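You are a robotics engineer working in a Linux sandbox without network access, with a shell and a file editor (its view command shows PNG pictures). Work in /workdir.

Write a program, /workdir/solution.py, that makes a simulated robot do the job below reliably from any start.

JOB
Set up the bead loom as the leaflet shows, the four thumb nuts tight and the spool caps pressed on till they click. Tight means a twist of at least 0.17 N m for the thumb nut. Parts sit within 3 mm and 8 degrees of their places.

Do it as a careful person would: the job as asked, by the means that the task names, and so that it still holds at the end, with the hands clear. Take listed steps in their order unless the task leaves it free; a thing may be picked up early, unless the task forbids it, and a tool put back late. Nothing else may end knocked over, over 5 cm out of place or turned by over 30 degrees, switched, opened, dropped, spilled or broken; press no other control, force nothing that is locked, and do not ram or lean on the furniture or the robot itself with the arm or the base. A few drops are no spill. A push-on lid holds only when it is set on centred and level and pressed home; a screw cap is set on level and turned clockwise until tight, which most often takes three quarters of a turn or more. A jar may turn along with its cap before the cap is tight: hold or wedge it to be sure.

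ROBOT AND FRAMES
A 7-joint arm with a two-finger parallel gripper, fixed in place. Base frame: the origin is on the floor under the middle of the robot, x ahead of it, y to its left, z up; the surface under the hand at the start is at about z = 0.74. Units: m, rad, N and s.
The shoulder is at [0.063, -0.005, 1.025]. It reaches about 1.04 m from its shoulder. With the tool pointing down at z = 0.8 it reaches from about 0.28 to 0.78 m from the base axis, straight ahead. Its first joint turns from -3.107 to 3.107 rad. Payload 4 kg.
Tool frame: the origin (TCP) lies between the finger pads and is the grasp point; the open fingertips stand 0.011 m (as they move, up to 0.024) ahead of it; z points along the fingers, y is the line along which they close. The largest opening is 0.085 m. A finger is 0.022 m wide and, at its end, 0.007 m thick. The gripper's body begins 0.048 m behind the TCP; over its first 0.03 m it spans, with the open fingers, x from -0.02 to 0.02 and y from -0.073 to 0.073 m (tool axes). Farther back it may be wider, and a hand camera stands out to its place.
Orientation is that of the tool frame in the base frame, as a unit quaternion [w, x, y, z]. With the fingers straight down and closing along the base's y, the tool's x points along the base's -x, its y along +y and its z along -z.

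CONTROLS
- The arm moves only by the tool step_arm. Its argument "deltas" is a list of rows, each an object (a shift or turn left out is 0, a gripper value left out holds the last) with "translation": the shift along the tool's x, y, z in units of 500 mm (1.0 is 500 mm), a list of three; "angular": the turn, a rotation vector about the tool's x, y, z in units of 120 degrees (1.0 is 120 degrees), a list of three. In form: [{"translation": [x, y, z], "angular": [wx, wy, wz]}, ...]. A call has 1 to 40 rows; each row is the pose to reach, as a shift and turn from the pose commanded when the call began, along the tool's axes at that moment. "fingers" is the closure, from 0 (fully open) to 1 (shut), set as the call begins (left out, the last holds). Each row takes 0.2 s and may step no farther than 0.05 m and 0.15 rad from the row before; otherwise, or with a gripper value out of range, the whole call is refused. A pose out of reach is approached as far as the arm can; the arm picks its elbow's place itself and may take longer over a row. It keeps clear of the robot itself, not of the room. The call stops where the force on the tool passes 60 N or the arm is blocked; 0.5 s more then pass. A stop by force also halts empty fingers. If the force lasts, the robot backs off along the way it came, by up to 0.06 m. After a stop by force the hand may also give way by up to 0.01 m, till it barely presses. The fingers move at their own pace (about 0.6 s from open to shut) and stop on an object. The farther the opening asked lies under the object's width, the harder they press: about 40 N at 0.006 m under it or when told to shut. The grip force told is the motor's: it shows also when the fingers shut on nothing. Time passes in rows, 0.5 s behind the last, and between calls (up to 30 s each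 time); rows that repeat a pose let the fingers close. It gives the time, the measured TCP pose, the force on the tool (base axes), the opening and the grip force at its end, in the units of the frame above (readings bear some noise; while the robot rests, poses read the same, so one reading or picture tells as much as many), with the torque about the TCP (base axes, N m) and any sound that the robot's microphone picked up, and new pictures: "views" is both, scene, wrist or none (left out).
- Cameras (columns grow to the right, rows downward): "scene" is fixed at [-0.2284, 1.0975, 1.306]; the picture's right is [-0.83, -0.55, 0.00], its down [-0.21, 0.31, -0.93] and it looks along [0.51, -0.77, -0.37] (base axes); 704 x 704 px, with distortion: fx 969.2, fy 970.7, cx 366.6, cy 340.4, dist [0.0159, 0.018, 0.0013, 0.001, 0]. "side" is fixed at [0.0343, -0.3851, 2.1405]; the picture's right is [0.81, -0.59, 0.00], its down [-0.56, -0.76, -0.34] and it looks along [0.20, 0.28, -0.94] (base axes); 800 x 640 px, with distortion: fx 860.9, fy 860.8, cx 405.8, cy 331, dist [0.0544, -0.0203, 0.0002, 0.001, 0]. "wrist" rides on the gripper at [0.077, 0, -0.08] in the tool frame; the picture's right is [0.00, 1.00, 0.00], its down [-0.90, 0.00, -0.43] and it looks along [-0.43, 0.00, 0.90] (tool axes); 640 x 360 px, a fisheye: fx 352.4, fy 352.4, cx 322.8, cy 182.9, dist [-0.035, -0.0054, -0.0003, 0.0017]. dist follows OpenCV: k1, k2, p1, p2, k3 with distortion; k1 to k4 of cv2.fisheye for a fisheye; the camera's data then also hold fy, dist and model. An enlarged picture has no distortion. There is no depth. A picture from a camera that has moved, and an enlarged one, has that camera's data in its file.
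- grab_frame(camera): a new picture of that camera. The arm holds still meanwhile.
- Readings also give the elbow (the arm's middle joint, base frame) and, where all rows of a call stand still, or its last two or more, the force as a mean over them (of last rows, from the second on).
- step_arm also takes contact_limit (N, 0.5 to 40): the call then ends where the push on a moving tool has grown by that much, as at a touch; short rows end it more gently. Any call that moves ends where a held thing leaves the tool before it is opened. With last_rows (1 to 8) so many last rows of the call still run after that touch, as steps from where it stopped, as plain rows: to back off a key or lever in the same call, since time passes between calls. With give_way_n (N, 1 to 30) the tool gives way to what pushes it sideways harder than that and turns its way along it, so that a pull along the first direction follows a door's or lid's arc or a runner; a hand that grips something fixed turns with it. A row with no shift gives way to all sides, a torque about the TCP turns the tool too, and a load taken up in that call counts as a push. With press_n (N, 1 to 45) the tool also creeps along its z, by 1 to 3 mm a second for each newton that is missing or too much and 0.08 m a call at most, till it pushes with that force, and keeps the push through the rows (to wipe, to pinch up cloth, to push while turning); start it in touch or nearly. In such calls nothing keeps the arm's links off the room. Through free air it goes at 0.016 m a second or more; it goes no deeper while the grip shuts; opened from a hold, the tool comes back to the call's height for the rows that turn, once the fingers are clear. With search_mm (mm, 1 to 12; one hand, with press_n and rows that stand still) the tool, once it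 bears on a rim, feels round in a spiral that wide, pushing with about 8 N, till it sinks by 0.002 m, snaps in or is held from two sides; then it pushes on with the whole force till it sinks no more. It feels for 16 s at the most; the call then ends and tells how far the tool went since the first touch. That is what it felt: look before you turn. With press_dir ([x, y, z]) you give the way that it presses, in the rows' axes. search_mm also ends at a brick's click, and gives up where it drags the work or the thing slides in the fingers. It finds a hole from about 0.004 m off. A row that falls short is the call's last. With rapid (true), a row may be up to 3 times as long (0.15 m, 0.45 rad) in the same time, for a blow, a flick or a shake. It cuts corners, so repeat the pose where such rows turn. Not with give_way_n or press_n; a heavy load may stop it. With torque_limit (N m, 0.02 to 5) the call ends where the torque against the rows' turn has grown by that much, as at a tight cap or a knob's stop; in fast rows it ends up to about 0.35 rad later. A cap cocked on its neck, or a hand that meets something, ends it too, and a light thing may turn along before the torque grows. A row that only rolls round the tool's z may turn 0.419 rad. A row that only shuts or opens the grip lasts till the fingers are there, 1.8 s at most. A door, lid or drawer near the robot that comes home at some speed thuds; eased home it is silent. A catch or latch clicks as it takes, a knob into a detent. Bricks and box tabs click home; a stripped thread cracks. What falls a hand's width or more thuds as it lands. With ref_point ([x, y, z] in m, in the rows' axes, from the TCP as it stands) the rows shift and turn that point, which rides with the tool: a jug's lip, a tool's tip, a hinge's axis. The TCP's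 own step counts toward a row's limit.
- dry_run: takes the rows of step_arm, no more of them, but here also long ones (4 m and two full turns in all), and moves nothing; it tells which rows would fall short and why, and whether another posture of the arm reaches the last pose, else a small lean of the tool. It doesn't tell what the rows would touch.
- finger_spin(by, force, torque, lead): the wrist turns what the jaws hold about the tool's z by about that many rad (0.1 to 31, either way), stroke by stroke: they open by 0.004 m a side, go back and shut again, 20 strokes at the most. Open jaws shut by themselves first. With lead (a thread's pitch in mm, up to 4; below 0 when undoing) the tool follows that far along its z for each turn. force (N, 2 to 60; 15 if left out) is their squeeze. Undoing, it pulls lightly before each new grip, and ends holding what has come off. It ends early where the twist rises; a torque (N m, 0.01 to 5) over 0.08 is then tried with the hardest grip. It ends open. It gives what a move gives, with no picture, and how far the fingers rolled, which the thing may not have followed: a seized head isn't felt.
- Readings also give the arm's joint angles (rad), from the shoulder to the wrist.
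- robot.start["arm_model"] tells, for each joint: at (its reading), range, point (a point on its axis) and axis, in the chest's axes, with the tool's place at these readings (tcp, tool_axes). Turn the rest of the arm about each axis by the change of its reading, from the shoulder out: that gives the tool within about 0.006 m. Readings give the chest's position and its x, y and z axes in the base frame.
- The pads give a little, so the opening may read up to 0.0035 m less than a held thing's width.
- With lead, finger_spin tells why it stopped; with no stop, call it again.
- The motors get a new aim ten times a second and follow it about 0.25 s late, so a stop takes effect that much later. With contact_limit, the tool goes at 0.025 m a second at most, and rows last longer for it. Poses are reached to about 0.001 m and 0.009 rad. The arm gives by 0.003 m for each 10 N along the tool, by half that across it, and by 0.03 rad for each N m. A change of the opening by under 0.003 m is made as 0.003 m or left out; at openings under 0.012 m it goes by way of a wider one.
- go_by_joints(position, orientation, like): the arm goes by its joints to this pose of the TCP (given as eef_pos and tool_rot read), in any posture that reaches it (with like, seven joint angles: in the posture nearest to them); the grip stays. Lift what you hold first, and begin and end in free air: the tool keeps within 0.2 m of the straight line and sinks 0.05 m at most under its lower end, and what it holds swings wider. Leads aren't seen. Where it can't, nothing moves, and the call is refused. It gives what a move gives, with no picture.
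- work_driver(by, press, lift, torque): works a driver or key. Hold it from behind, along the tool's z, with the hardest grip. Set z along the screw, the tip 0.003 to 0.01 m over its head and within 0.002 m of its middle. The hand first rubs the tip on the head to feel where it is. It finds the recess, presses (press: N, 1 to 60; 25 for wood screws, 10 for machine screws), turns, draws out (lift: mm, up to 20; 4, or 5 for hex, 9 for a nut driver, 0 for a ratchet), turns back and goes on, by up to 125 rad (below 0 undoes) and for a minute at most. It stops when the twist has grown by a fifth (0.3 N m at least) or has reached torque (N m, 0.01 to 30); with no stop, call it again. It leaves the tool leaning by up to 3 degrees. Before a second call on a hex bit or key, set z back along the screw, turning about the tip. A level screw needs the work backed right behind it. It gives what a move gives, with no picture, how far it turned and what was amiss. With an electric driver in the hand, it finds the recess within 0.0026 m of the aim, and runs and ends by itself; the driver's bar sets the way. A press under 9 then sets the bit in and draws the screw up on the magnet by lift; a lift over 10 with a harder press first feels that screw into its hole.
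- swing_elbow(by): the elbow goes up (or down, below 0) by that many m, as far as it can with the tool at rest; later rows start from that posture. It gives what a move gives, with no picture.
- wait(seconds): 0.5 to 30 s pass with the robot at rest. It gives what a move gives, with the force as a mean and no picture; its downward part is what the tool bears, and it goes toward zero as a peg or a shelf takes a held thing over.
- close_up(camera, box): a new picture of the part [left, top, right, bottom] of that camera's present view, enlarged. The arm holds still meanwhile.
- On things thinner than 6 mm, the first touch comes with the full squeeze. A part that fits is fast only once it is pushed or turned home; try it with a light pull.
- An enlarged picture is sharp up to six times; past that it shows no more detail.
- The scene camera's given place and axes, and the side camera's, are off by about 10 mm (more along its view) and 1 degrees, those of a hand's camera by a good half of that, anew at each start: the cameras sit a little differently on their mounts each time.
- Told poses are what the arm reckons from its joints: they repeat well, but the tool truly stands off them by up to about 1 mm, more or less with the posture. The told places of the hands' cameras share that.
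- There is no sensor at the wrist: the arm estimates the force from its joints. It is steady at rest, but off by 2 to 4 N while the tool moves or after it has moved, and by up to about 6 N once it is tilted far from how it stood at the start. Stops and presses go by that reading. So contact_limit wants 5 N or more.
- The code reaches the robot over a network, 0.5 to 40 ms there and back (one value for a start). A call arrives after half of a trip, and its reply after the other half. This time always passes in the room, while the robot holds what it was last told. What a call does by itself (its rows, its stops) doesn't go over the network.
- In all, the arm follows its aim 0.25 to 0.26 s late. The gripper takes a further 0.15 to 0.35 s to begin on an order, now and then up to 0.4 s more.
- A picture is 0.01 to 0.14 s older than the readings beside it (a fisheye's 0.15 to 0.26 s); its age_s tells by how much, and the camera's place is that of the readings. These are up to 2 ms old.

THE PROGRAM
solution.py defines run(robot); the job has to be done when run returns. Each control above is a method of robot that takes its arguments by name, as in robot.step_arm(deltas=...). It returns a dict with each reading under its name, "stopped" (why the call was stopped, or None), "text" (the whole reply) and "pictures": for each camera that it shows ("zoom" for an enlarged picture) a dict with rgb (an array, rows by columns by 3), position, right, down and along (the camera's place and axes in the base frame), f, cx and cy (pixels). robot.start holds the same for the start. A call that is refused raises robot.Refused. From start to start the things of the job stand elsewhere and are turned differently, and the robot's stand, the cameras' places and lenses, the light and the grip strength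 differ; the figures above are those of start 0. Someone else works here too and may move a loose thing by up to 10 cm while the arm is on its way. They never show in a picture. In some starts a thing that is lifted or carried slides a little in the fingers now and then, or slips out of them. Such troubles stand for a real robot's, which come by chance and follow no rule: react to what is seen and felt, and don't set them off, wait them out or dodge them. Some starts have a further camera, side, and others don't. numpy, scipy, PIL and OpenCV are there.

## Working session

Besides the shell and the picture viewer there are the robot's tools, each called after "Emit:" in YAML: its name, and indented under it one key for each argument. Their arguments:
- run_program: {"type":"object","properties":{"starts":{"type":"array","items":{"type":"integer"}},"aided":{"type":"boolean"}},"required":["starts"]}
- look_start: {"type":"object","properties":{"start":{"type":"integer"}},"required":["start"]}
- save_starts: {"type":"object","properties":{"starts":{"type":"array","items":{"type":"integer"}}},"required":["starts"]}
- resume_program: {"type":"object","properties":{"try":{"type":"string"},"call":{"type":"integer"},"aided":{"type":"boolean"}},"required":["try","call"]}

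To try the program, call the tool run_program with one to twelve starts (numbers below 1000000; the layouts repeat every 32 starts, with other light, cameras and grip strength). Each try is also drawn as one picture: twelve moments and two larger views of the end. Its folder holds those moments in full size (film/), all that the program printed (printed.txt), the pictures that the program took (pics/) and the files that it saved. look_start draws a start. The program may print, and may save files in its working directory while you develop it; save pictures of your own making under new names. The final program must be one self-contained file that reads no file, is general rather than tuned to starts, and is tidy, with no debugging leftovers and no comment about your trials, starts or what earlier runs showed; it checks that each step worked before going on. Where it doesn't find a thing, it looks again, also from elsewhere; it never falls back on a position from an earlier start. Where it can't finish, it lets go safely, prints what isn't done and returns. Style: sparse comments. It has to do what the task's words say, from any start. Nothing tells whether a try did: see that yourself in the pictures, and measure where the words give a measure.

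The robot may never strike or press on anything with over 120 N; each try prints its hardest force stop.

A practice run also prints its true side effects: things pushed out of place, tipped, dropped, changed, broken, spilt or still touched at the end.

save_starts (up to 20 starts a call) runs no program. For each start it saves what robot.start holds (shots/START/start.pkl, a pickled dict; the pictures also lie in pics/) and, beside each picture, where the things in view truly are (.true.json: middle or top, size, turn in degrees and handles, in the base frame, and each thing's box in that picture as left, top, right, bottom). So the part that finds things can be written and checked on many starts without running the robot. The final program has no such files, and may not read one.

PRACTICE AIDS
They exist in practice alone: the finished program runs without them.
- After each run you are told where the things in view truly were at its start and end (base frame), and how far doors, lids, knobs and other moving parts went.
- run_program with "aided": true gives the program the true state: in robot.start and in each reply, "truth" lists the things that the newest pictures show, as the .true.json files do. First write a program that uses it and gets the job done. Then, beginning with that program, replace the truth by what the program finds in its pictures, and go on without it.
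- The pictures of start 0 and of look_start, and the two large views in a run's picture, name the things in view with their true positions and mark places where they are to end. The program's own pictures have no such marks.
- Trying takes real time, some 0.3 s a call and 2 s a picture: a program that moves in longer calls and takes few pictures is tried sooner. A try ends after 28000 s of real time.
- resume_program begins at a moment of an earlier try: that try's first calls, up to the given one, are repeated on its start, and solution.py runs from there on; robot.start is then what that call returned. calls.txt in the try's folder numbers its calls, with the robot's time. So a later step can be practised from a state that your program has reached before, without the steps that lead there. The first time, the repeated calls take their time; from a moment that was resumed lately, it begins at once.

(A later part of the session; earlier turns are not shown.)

Emit:
resume_program:
  try: "022_start0"
  call: 527
  aided: true

```text
start 0: the program ran to its end; ended at 944 s after 250 calls; force stops 0; side effects: none; picture: runs/032_start0/film.png
truly, at the start (base frame, m): loom bed middle [0.518, -0.02, 0.791], turned 75.0 degrees; loom cheek middle [0.643, 0.345, 0.748], turned -93.0 degrees; loom cheek middle [0.565, 0.335, 0.779], turned 90.0 degrees; loom cheek middle [0.548, 0.438, 0.749], turned 163.0 degrees; loom cheek middle [0.57, 0.214, 0.779], turned -51.0 degrees; warp roller middle [0.447, 0.29, 0.76], turned -180.0 degrees; spring bridge middle [0.565, -0.335, 0.757], turned -180.0 degrees; black thread spool middle [0.37, -0.403, 0.765], turned -62.0 degrees; teal seed bead tin middle [0.323, 0.194, 0.76], turned 142.0 degrees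; warp roller middle [0.393, 0.29, 0.76], turned -180.0 degrees; spring bridge middle [0.511, -0.335, 0.757], turned -180.0 degrees; white thread spool middle [0.314, -0.476, 0.753], turned 178.0 degrees; red seed bead tin middle [0.321, 0.383, 0.76], turned -150.0 degrees; thumb nut middle [0.44, -0.274, 0.757], turned -18.0 degrees; thumb nut middle [0.492, -0.247, 0.757], turned -89.0 degrees; thumb nut middle [0.454, -0.362, 0.757], turned 90.0 degrees
truly, at the end (base frame, m): loom bed middle [0.517, -0.02, 0.791], turned 75.0 degrees; loom cheek middle [0.534, -0.153, 0.789], turned -105.0 degrees; loom cheek middle [0.502, 0.114, 0.789], turned 75.0 degrees; loom cheek middle [0.598, 0.088, 0.789], turned 75.0 degrees; loom cheek middle [0.436, -0.127, 0.789], turned -105.0 degrees; warp roller middle [0.553, 0.113, 0.807], turned 75.0 degrees; spring bridge middle [0.548, 0.091, 0.827], turned -105.0 degrees; black thread spool middle [0.37, -0.403, 0.765], turned -62.0 degrees; teal seed bead tin middle [0.323, 0.194, 0.76], turned 142.0 degrees; warp roller middle [0.482, -0.151, 0.807], turned 75.0 degrees; spring bridge middle [0.488, -0.13, 0.827], turned -105.0 degrees; white thread spool middle [0.314, -0.476, 0.753], turned 178.0 degrees; red seed bead tin middle [0.321, 0.383, 0.76], turned -150.0 degrees; thumb nut middle [0.44, -0.274, 0.757], turned -18.0 degrees; thumb nut middle [0.492, -0.247, 0.757], turned -89.0 degrees; thumb nut middle [0.499, 0.104, 0.839], turned 131.0 degrees
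```

```bash
cd /workdir && grep -v "grab_frame\| roll " $(ls -d runs/*/ | tail -1)log.txt | cut -c1-220 | head -50
```

```text
2 800 [0.5007    0.104     0.8615262] (245.0, [0.5, 0.105, 0.839]) 98.4367291274413
6 804 run d 0 by 1.15 4 (179.0, [0.5, 0.105, 0.839]) z 860.9 0.0244 39.5 [-2.4, -1.2, -1.4] -0.15
20 812 free [-0.1  0.1 -3.2] 0.2 z 860.9 [179, 179, 179, 179] [-0.03, -0.06, -0.09, -0.1, -0.04, -0.08, -0.19, -0.14] mean -0.091
32 818 free [ 0.2 -1.5 -2.5] 0.0 z 861.0 [179, 179, 179, 179] [-0.22, -0.16, -0.09, -0.16, -0.06, -0.15, -0.11, -0.1] mean -0.131
44 824 free [-0.6 -1.1 -1.9] 0.1 z 860.7 [179, 179, 179, 179] [-0.2, -0.09, -0.14, -0.17, -0.15, -0.1, -0.1, 0.02] mean -0.116
56 829 free [-0.6 -0.5 -2.8] 0.0 z 860.7 [179, 179, 179, 179] [-0.13, -0.11, -0.29, -0.14, -0.12, -0.17, -0.18, -0.15] mean -0.161
72 840 weak [ 0.7  1.3 -2.2] 38.1 z 860.6 [176, 172, 169, 166] [-0.22, -0.14, -0.05, -0.08, -0.08, -0.03, -0.03, -0.09] mean -0.090
84 846 weak [ 1.   3.7 -2.2] 38.2 z 860.6 [162, 159, 155, 152] [-0.04, -0.03, -0.07, 0.03, 0.16, 0.09, 0.11, 0.02] mean 0.034
96 851 weak [-1.3  2.9 -2.2] 37.9 z 860.5 [149, 146, 145, 144] [-0.01, 0.12, -0.03, 0.09, 0.25, 0.14, 0.11, 0.1] mean 0.096
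98 853    ! step_arm stopped in row 1: the held thing left the tool; the commanded pose is now the measured one F [0.3, -1.5, -1.6] w 0.0248
108 858 weak [-0.2 -1.6 -1.5] 38.5 z 861.6 [144, 144, 142, 141] [-0.08, -0.16, -0.05, 0.11, 0.17, 0.12, 0.11, 0.16] mean 0.048
127 874 top [-9.9 -6.8 45.8] 29.9 z 871.5 [140, 140, 139, 139] [0.3, 0.17, 0.2, 0.23, 0.04, 0.13, 0.18, 0.11] mean 0.170
139 880 top [-10.1  -8.1  45.4] 30.4 z 871.4 [138, 138, 138, 135] [0.29, 0.27, 0.27, 0.11, 0.31, 0.13, 0.29, 0.32] mean 0.249
151 886 top [-8.4 -8.  43.5] 29.8 z 871.3 [133, 131, 131, 131] [0.35, 0.33, 0.37, 0.17, 0.18, 0.27, 0.17, 0.25] mean 0.261
171 900 strong [-3.2  4.  -0.9] 40.0 z 860.6 [130, 130, 130, 130] [0.3, 0.27, 0.17, 0.18, 0.18, 0.13, 0.21, 0.13] mean 0.196
183 906 strong [-1.2  3.2 -1.8] 40.1 z 860.2 [130, 129, 129, 129] [0.15, 0.18, 0.33, 0.29, 0.28, 0.17, 0.2, 0.19] mean 0.224
195 912 strong [ 0.5  3.4 -1.6] 39.8 z 860.1 [129, 128, 128, 128] [0.21, 0.07, 0.08, 0.2, 0.01, 0.03, 0.05, 0.03] mean 0.085
207 918 strong [ 0.2  3.1 -1.2] 39.8 z 860.1 [128, 128, 128, 127] [0.06, 0.09, 0.23, 0.35, 0.31, 0.37, 0.35, 0.07] mean 0.229
222 927 undo [128, 128, 128, 129] [-0.26, -0.48, -0.36, -0.46, -0.38, -0.39, -0.32, -0.3] mean -0.369
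234 933 undo [129, 130, 130, 130] [-0.33, -0.39, -0.42, -0.48, -0.59, -0.47, -0.41, -0.47] mean -0.445
246 939 undo [131, 131, 131, 131] [-0.34, -0.37, -0.27, -0.27, -0.33, -0.35, -0.23, -0.36] mean -0.315
250 944 cpu 2
```

```bash
cd /workdir && ls && wc -l src/*.py dev/*.py && cat build.sh
```

```text
build.sh
dev
pics
runs
shots
solution.py
src
start0
    93 src/10_geom.py
   151 src/20_shape.py
   149 src/25_models.py
   193 src/30_view.py
   395 src/35_scene.py
   252 src/40_arm.py
    57 src/50_space.py
   294 src/55_plan.py
   439 src/60_job.py
    31 dev/base0.py
    69 dev/base1.py
    10 dev/dbg.py
    17 dev/hand.py
    55 dev/lib.py
    19 dev/m1.py
    30 dev/m2.py
    21 dev/m3.py
    21 dev/m4.py
    20 dev/nutlab.py
    93 dev/pm.py
     6 dev/sub.py
    27 dev/t_plan.py
    25 dev/t_scene.py
    10 dev/tile.py
   101 dev/trace.py
    24 dev/x_near.py
    27 dev/x_survey.py
  2629 total
#!/bin/bash
# build.sh [extra dev files...] -> solution.py
cd /workdir
cat src/*.py "$@" > solution.py
python3 -c "import ast;ast.parse(open('solution.py').read())" && wc -l solution.py
```

```bash
cd /workdir && cat src/10_geom.py src/20_shape.py src/25_models.py
```

```text
"""Sets up the bead loom: finds the parts with the hand camera, stands them up where needed and fits them."""
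import copy
import itertools

import cv2
import numpy as np
from scipy import ndimage
from scipy.spatial.transform import Rotation

MM = 1e-3
DEG = np.pi / 180
EX, EY, EZ = np.eye(3)


# ---------------------------------------------------------------- geometry

def turn(vector):
    return cv2.Rodrigues(np.asarray(vector, float))[0]


def turn_of(rot):
    return Rotation.from_matrix(rot).as_rotvec()


def frame(place=(0, 0, 0), rot=None):
    pose = np.eye(4)
    pose[:3, 3] = place
    if rot is not None:
        pose[:3, :3] = rot
    return pose


def inv(pose):
    return frame(-pose[:3, :3].T @ pose[:3, 3], pose[:3, :3].T)


def apply(pose, points):
    return np.asarray(points) @ pose[:3, :3].T + pose[:3, 3]


def shifted(pose, shift):
    return frame(pose[:3, 3] + shift, pose[:3, :3])


def nudged(pose, twist):
    return frame(pose[:3, 3] + twist[:3], turn(twist[3:]) @ pose[:3, :3])


def twist_between(start, end):
    return np.r_[end[:3, 3] - start[:3, 3], turn_of(end[:3, :3] @ start[:3, :3].T)]


def dot(a, b):
    return np.einsum('...i,...i->...', a, b)


def norm(v):
    return np.sqrt(dot(v, v))


def unit(v):
    return v / np.maximum(norm(v), 1e-12)[..., None]


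def angle(a, b):
    return np.arccos(np.clip(unit(np.asarray(a, float)) @ unit(np.asarray(b, float)), -1, 1))


def wrap(a):
    return (a + np.pi) % (2 * np.pi) - np.pi


def swing(a, b):
    """The shortest turn that takes direction a to direction b."""
    axis = np.cross(a, b)
    if norm(axis) < 1e-9:
        axis = np.cross(a, EX if abs(a[0]) < 0.9 else EY)
    return turn(unit(axis) * angle(a, b))


def spread(low, high, step):
    """Middles of equal pieces of about that length."""
    count = max(1, int(round(abs(high - low) / step)))
    return low + (high - low) * (np.arange(count) + 0.5) / count


def span(low, high, step):
    return np.linspace(low, high, max(2, int(np.ceil(abs(high - low) / step)) + 1))


def thinned(rows, count):
    """That many of the rows, evenly spread."""
    return rows[np.argsort(np.arange(len(rows)) * 0.618034 % 1)[:count]]


# ---------------------------------------------------------------- models of the things

# Modes of each colour: lightness, red over green and green over blue (logs, against the table), then their spreads.
TINTS = {
    'plain': [(-0.1, 0.0, 0.0, 0.36, 0.03, 0.035), (0.2, 0.02, 0.03, 0.2, 0.03, 0.04), (-0.4, 0.04, 0.05, 0.25, 0.035, 0.04)],
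    'wood': [(0.05, 0.185, 0.26, 0.2, 0.04, 0.06), (-0.5, 0.21, 0.28, 0.28, 0.05, 0.07), (0.3, 0.11, 0.25, 0.12, 0.05, 0.06)],
    'walnut': [(-0.4, 0.22, 0.11, 0.22, 0.07, 0.06), (-0.9, 0.2, 0.12, 0.24, 0.07, 0.07)],
    'brass': [(-0.38, 0.19, 0.57, 0.28, 0.05, 0.14), (0.3, 0.08, 0.45, 0.22, 0.09, 0.2), (0.9, 0.0, 0.0, 0.1, 0.1, 0.1)],
    'yellow': [(-0.2, 0.23, 0.92, 0.32, 0.06, 0.26)],
    'teal': [(-0.15, -0.6, -0.06, 0.35, 0.3, 0.06), (0.9, 0.0, 0.0, 0.1, 0.1, 0.1)],
    'red': [(-0.2, 0.52, -0.06, 0.35, 0.25, 0.06), (-0.6, 1.05, 0.0, 0.4, 0.25, 0.12), (0.9, 0.0, 0.0, 0.1, 0.1, 0.1)],
    'cloth': [(-0.3, -0.48, -0.42, 0.4, 0.14, 0.12)],
    'black': [(-1.55, 0.03, -0.04, 0.28, 0.07, 0.11)],
    'pale': [(0.05, -0.02, -0.03, 0.42, 0.06, 0.07), (0.9, 0.0, 0.0, 0.1, 0.1, 0.1)],
    'any': []}
COLOURS = list(TINTS)


class Shape:
    """A rigid thing, given in mm: edge samples to fit, surface samples with a colour, and solids that hide."""

    def __init__(self, step, inner_weight=0.35):
        self.step, self.inner_weight = step, inner_weight
        self.edge_rows, self.face_rows, self.boxes, self.drums = [], [], [], []

    def add_edge(self, points, tangent, side_a, side_b, radius, weight):
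        columns = [np.broadcast_to(c, points.shape) for c in (points * MM, tangent, side_a, side_b)]
        self.edge_rows.append(np.hstack(columns + [np.tile([radius * MM, weight], (len(points), 1))]))

    def add_face(self, points, normal, area, colour):
        extra = np.tile([area * MM ** 2, COLOURS.index(colour)], (len(points), 1))
        self.face_rows.append(np.hstack([points * MM, np.broadcast_to(normal, points.shape), extra]))

    def line(self, a, b, side_a, side_b, rounding=0.0, weight=1.0):
        a, b = np.array(a, float), np.array(b, float)
        share = spread(0, 1, self.step / norm(b - a))[:, None]
        points = a + (b - a) * share - rounding * (np.array(side_a) + side_b)
        self.add_edge(points, unit(b - a), side_a, side_b, rounding, weight)

    def spokes(self, radius, step):
        theta = spread(0, 2 * np.pi, min(step / radius, 0.55))
        return np.stack([np.cos(theta), np.sin(theta), 0 * theta], 1)

    def ring(self, radius, z, side_a=(0, 1), side_b=(0, 1), at=(0, 0), weight=1.0):
        out = self.spokes(radius, self.step)
        sides = [out * r + EZ * h for r, h in (side_a, side_b)]
        self.add_edge(out * radius + [*at, z], np.cross(EZ, out), *sides, 0, weight)

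    def lathe(self, profile, colours, at=(0, 0), weights=None):
        """A turned body from its profile of (radius, z), listed from the bottom up."""
        profile = np.array(profile, float)
        normals = unit(np.diff(profile, axis=0))[:, ::-1] * [1, -1]
        for k in range(1, len(profile) - 1):
            if weights is None or weights[k - 1]:
                self.ring(*profile[k], normals[k - 1], normals[k], at, 1.0 if weights is None else weights[k - 1])
        for (r0, z0), (r1, z1), normal, colour in zip(profile, profile[1:], normals, colours):
            if r0 == r1 and z1 > z0:
                axis = np.array([[*at, z] for z in spread(z0, z1, self.step)])
                for side in (-1, 1):
                    self.add_edge(axis, EZ, 0 * EZ, 0 * EZ, side * r0, 1.0)
                self.drums.append(np.array([*at, r0, z0, z1]) * MM)
            length = np.hypot(r1 - r0, z1 - z0)
            shares = spread(0, 1, 1.5 * self.step / length)
            for share in shares:
                r, z = r0 + (r1 - r0) * share, z0 + (z1 - z0) * share
                out = self.spokes(r, 1.5 * self.step)
                area = 2 * np.pi * r * length / len(shares) / len(out)
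                self.add_face(out * r + [*at, z], out * normal[0] + EZ * normal[1], area, colour)

    def block(self, low, high, colour, without=()):
        low, high = np.array(low, float), np.array(high, float)
        self.boxes.append(np.array([low, high]) * MM)
        for axis, side in itertools.product(range(3), (-1, 1)):
            if (axis, side) not in without:
                ticks = [spread(a, b, 1.5 * self.step) for a, b in zip(low, high)]
                ticks[axis] = [high[axis] if side > 0 else low[axis]]
                points = np.array(list(itertools.product(*ticks)))
                area = np.prod(np.delete(high - low, axis)) / len(points)
                self.add_face(points, np.eye(3)[axis] * side, area, colour)

    def prism(self, outline, half, rounding):
        """The edges of an anticlockwise outline in (x, z) that is drawn out along y."""
        corners = np.array([[x, 0, z] for x, z in outline], float)
        normals = unit(np.cross(EY, np.roll(corners, -1, 0) - corners))
        for k, a in enumerate(corners):
            b = corners[(k + 1) % len(corners)]
            for side in (-EY, EY):
                self.line(a + side * half, b + side * half, normals[k], side, rounding)
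            convex = np.cross(normals[k], normals[k - 1])[1] > 0
            self.line(a - EY * half, a + EY * half, normals[k - 1], normals[k], rounding * convex, 1.0 if convex else 0.3)

    def done(self):
        self.edge = np.vstack(self.edge_rows)
        self.face = np.vstack(self.face_rows)
        self.hulls = [np.array(list(itertools.product(*box.T))) for box in self.boxes]
        self.hulls += [np.vstack([self.spokes(1, 0.4) * r + [x, y, z] for z in heights]) for x, y, r, *heights in self.drums]
        every = np.vstack(self.hulls + [self.face[:, :3]])
        self.low, self.high, self.radius = every.min(0), every.max(0), norm(every).max()
        rims = self.edge[self.edge[:, 6:9].any(1)]
        self.rims = thinned(rims[:, :3] + rims[:, 12:13] * (rims[:, 6:9] + rims[:, 9:12]), 160)
        self.patches = thinned(self.face, 400).copy()
        self.patches[:, 6] *= len(self.face) / len(self.patches)
        return self

    def holds(self, points, grow=0.0):
        inside = np.zeros(points.shape[:-1], bool)
        for low, high in self.boxes:
            inside |= ((points > low - grow) & (points < high + grow)).all(-1)
        for x, y, r, z0, z1 in self.drums:
            inside |= (norm(points[..., :2] - [x, y]) < r + grow) & (points[..., 2] > z0 - grow) & (points[..., 2] < z1 + grow)
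        return inside

    def hides(self, eye, points, grow):
        """Which points lie behind the solids, as seen from the eye (all in the shape's frame)."""
        rays = np.ascontiguousarray((points - eye).T)
        rays[np.abs(rays) < 1e-9] = 1e-9
        hidden = np.zeros(len(points), bool)
        if self.boxes:
            low, high = np.array(self.boxes).swapaxes(0, 1) - eye
            a, b = (low - grow)[..., None] / rays, (high + grow)[..., None] / rays
            near, far = np.minimum(a, b).max(1), np.maximum(a, b).min(1)
            hidden |= ((near < far) & (near < 1) & (far > 0)).any(0)
        if self.drums:
            x, y, r, z0, z1 = np.array(self.drums).T[..., None]
            x, y, flat = eye[0] - x, eye[1] - y, rays[0] ** 2 + rays[1] ** 2
            middle = -(rays[0] * x + rays[1] * y) / flat
            half = np.sqrt(np.maximum(middle ** 2 - (x ** 2 + y ** 2 - (r + grow) ** 2) / flat, 0))
            a, b, inset = (z0 - eye[2]) / rays[2], (z1 - eye[2]) / rays[2], -grow / np.abs(rays[2])
            near = np.maximum(middle - half, np.minimum(a, b) + inset)
            far = np.minimum(middle + half, np.maximum(a, b) - inset)
            hidden |= ((near < far) & (near < 1) & (far > 0)).any(0)
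        return hidden

    def outline(self, eye):
        """The edge samples that show from the eye: points, tangents, weights and their numbers."""
        point, tangent, side_a, side_b = (self.edge[:, k:k + 3] for k in (0, 3, 6, 9))
        radius, weight = self.edge[:, 12], self.edge[:, 13]
        sight = unit(eye - point)
        shows_a, shows_b = dot(side_a, sight) > 0, dot(side_b, sight) > 0
        tube = ~side_a.any(1)
        across, outward = unit(np.cross(tangent, sight)), unit(side_a + side_b)
        across *= np.where(tube, 1, np.sign(dot(across, outward)))[:, None]
        inner = shows_a & shows_b
        point = point + radius[:, None] * np.where(inner[:, None], outward, across)
        weight = np.where(inner & (radius > 0), self.inner_weight, 1) * weight
        keep = np.flatnonzero(tube | shows_a | shows_b)
        keep = keep[~self.hides(eye, point[keep], -0.45 * MM)]
        return point[keep], tangent[keep], weight[keep], keep


# The bed's frame: on the table under its middle, x along it, the wells at -y.
BED_TOP, SLOT_FLOOR, WELL_FLOOR, ROD_TOP, PIN_TOP = 23.0, 19.0, 19.0, 102.0, 64.5
RODS = [(x, y) for x in (-115, 115) for y in (-50, 50)]
PINS = [(-36, 42), (36, 42)]
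WELLS = [(-36, -36), (36, -36)]
MAT_LENGTH, MAT_WIDTHS, MAT_TOP = 300.0, (200.0, 210.0), 9.0
LEAFLET_WIDTH, LEAFLET_LENGTH, LEAFLET_LEAN = 422.0, 320.0, 35 * DEG


def mirrored(half):
    return half + [(r, -z) for r, z in half[::-1]]


def bed_board(step, inner_weight):
    shape = Shape(step, inner_weight)
    shape.prism([(-170, 0), (170, 0), (170, BED_TOP), (-170, BED_TOP)], 75, 0.5)
    shape.block((-170, -75, 0), (170, 75, BED_TOP), 'wood')
    return shape


def bed_shape():
    shape = bed_board(3.0, 0.35)
    for x, y in RODS:
        slot = [(np.sign(x) * u, np.sign(y) * v, BED_TOP)
                for u, v in ((98.3, 41.3), (151.6, 41.3), (151.6, 58.6), (98.3, 58.6))]
        for k in range(4):
            shape.line(slot[k], slot[(k + 1) % 4], EZ, EZ)
    for places, top in ((RODS, ROD_TOP), (PINS, PIN_TOP)):
        for at in places:
            shape.lathe([(2.92, BED_TOP), (2.92, top - 1.2), (2.0, top), (0, top)], ['any'] * 3, at, [0.5, 1])
    for at in WELLS:
        shape.ring(19.9, BED_TOP, at=at)
    return shape.done()


def mat_shape(width):
    shape = Shape(5.0)
    x, y = MAT_LENGTH / 2, width / 2
    shape.prism([(-x, 0), (x, 0), (x, MAT_TOP - 1), (-x, MAT_TOP - 1)], y, 1.0)
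    felt = [(u * (x - 4.8), v * (y - 4.8), MAT_TOP - 0.5) for u, v in ((-1, -1), (1, -1), (1, 1), (-1, 1))]
    for k in range(4):
        shape.line(felt[k], felt[(k + 1) % 4], EZ, EZ)
    shape.block((-x, -y, 0), (x, y, MAT_TOP - 1), 'any')
    return shape.done()


def leaflet_shape():
    """The front board, standing on the y axis, before it is leant back."""
    shape = Shape(8.0)
    y = LEAFLET_WIDTH / 2
    shape.line((0, -y, 0), (0, y, 0), -EX, -EX)
    for side in (-y, y):
        shape.line((0, side, 0), (0, side, 0.7 * LEAFLET_LENGTH), -EX, -EX)
    shape.block((0, -y, 0), (3, y, LEAFLET_LENGTH), 'any')
    shape.done().hulls = [np.array(list(itertools.product([0], span(-y - 4, y + 4, 30), span(-4, LEAFLET_LENGTH, 30)))) * MM]
    return shape


def cheek_shape():
    shape = Shape(1.6)
    shape.prism([(-26, -30), (26, -30), (26, 30), (16.6, 30), (16.6, 14), (7.4, 14), (7.4, 30), (-26, 30)], 8, 0.6)
    shape.block((-26, -8, -30), (7.4, 8, 30), 'walnut', [(0, 1)])
    shape.block((16.6, -8, -30), (26, 8, 30), 'walnut', [(0, -1)])
    shape.block((7.4, -8, -30), (16.6, 8, 14), 'walnut', [(0, -1), (0, 1)])
    shape.boxes.append(np.array([(-26, -8, -30), (26, 8, 14)]) * MM)
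    shape.ring(3.65, 30, at=(-10, 0), weight=2.0)
    shape.ring(3.65, -30, (0, -1), (0, -1), at=(-10, 0))
    return shape.done()


def bridge_shape():
    shape = Shape(2.0)
    shape.prism([(-61, -6), (61, -6), (61, 6), (-61, 6)], 9, 0.3)
    shape.block((-61, -9, -6), (61, 9, 6), 'wood')
    top = shape.face_rows[-1]
    top[(np.abs(top[:, 0]) < 32 * MM) & (np.abs(top[:, 1]) < 4 * MM), 7] = COLOURS.index('any')
    shape.block((-31, -2.5, 6), (31, 2.5, 8.5), 'any')
    for side in (-3.8, 3.8):
        shape.add_edge(spread(-31, 31, 2.0)[:, None] * EX + 6.2 * EZ, EX, 0 * EZ, 0 * EZ, side, 0.7)
    for x in (-50, 50):
        shape.ring(3.65, 6, at=(x, 0), weight=2.0)
        shape.ring(3.65, -6, (0, -1), (0, -1), at=(x, 0))
    return shape.done()


def roller_shape():
    shape = Shape(1.8)
    half = [(0, -60), (3, -60), (4, -59), (4, -40), (9, -40), (11, -38), (11, -31.9), (11, -30.1)]
    colours = ['pale', 'pale', 'pale', 'wood', 'wood', 'wood', 'any']
    weights = [0.5, 0, 0.5, 1, 0.2, 1, 1]
    shape.lathe(mirrored(half), colours + ['wood'] + colours[::-1], weights=weights + weights[::-1])
    return shape.done()


def nut_shape():
    shape = Shape(1.2)
    shape.lathe([(0, -7), (3.3, -7), (4.3, -8), (9, -8), (9, -2), (11.5, -2), (12.9, -1), (12.9, 7), (11.5, 8),
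                 (4.3, 8), (3.3, 7), (0, 7)], ['any', 'any'] + ['brass'] * 7 + ['any', 'any'],
                weights=[1, 0.5, 1, 0.3, 0.3, 1, 1, 0.5, 0.5, 1])
    return shape.done()


def spool_shape(thread):
    shape = Shape(1.4)
    half = [(0, -15), (3.5, -15), (4.55, -16), (12.5, -16), (13, -15), (13, -13), (13.35, -12.9)]
    colours = ['any', 'wood', 'wood', 'wood', 'wood', 'any']
    weights = [1, 0.5, 1, 0.2, 0, 1]
    shape.lathe(mirrored(half), colours + [thread] + colours[::-1], weights=weights + weights[::-1])
    return shape.done()


def cap_shape():
    shape = Shape(1.0)
    shape.lathe([(0, -6), (3, -6), (4.2, -7), (8, -7), (8, 4.3), (6, 7), (0, 7)], ['any'] + ['yellow'] * 5,
                weights=[1.5, 0.7, 1, 0.4, 1])
    return shape.done()


def tin_shape(beads):
    shape = Shape(1.6)
    shape.lathe([(0, -11), (18, -11), (19.1, -9.8), (19.1, 3.9), (19.1, 8.7), (19.1, 9.8), (18.05, 11), (16, 11),
                 (0, 11)], ['pale', 'pale', 'pale', beads, 'pale', 'pale', 'pale', beads],
                weights=[0.3, 0.5, 1, 1, 0.3, 1, 1.5])
    return shape.done()


def finger_tip(opening):
    """How far (m) the fingertips stand ahead of the TCP: the fingers swing on links as they close."""
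    return np.sqrt(0.0575 ** 2 - (0.037 - (0.085 - opening) / 2) ** 2) - 0.033


def hand_shape(opening):
    shape = Shape(2.0)
    gap, tip = opening / 2 / MM, finger_tip(opening) / MM
    knuckle = 64 + 0.24 * gap
    for side in (-1, 1):
        for x, y0, y1, z0, z1 in ((11, gap, gap + 7, tip - 38, tip), (8, gap + 7, gap + 14, tip - 45, tip - 6),
                                  (14, gap, gap + 19, tip - 52, tip - 37), (14, gap + 14, gap + 33, tip - 62, tip - 42),
                                  (19, 6, gap + 16, -84, tip - 42), (11, gap + 14, knuckle, -94, tip - 60)):
            low, high = sorted((side * y0, side * y1))
            shape.boxes.append(np.array([(-x, low, z0), (x, high, z1)]) * MM)
        inner, outer = side * gap, side * (gap + 7)
        shape.line((11, inner, tip), (11, outer, tip), EX, EZ)
        shape.line((11, inner, tip - 12), (11, inner, tip), EX, -side * EY)
        shape.line((11, outer, tip - 6), (11, outer, tip), EX, side * EY)
    shape.boxes += [np.array(box) * MM for box in (((-20, -42, -102), (20, 42, -48)),)]
    shape.add_face(np.zeros((1, 3)), EZ, 0, 'any')
    return shape.done()
```

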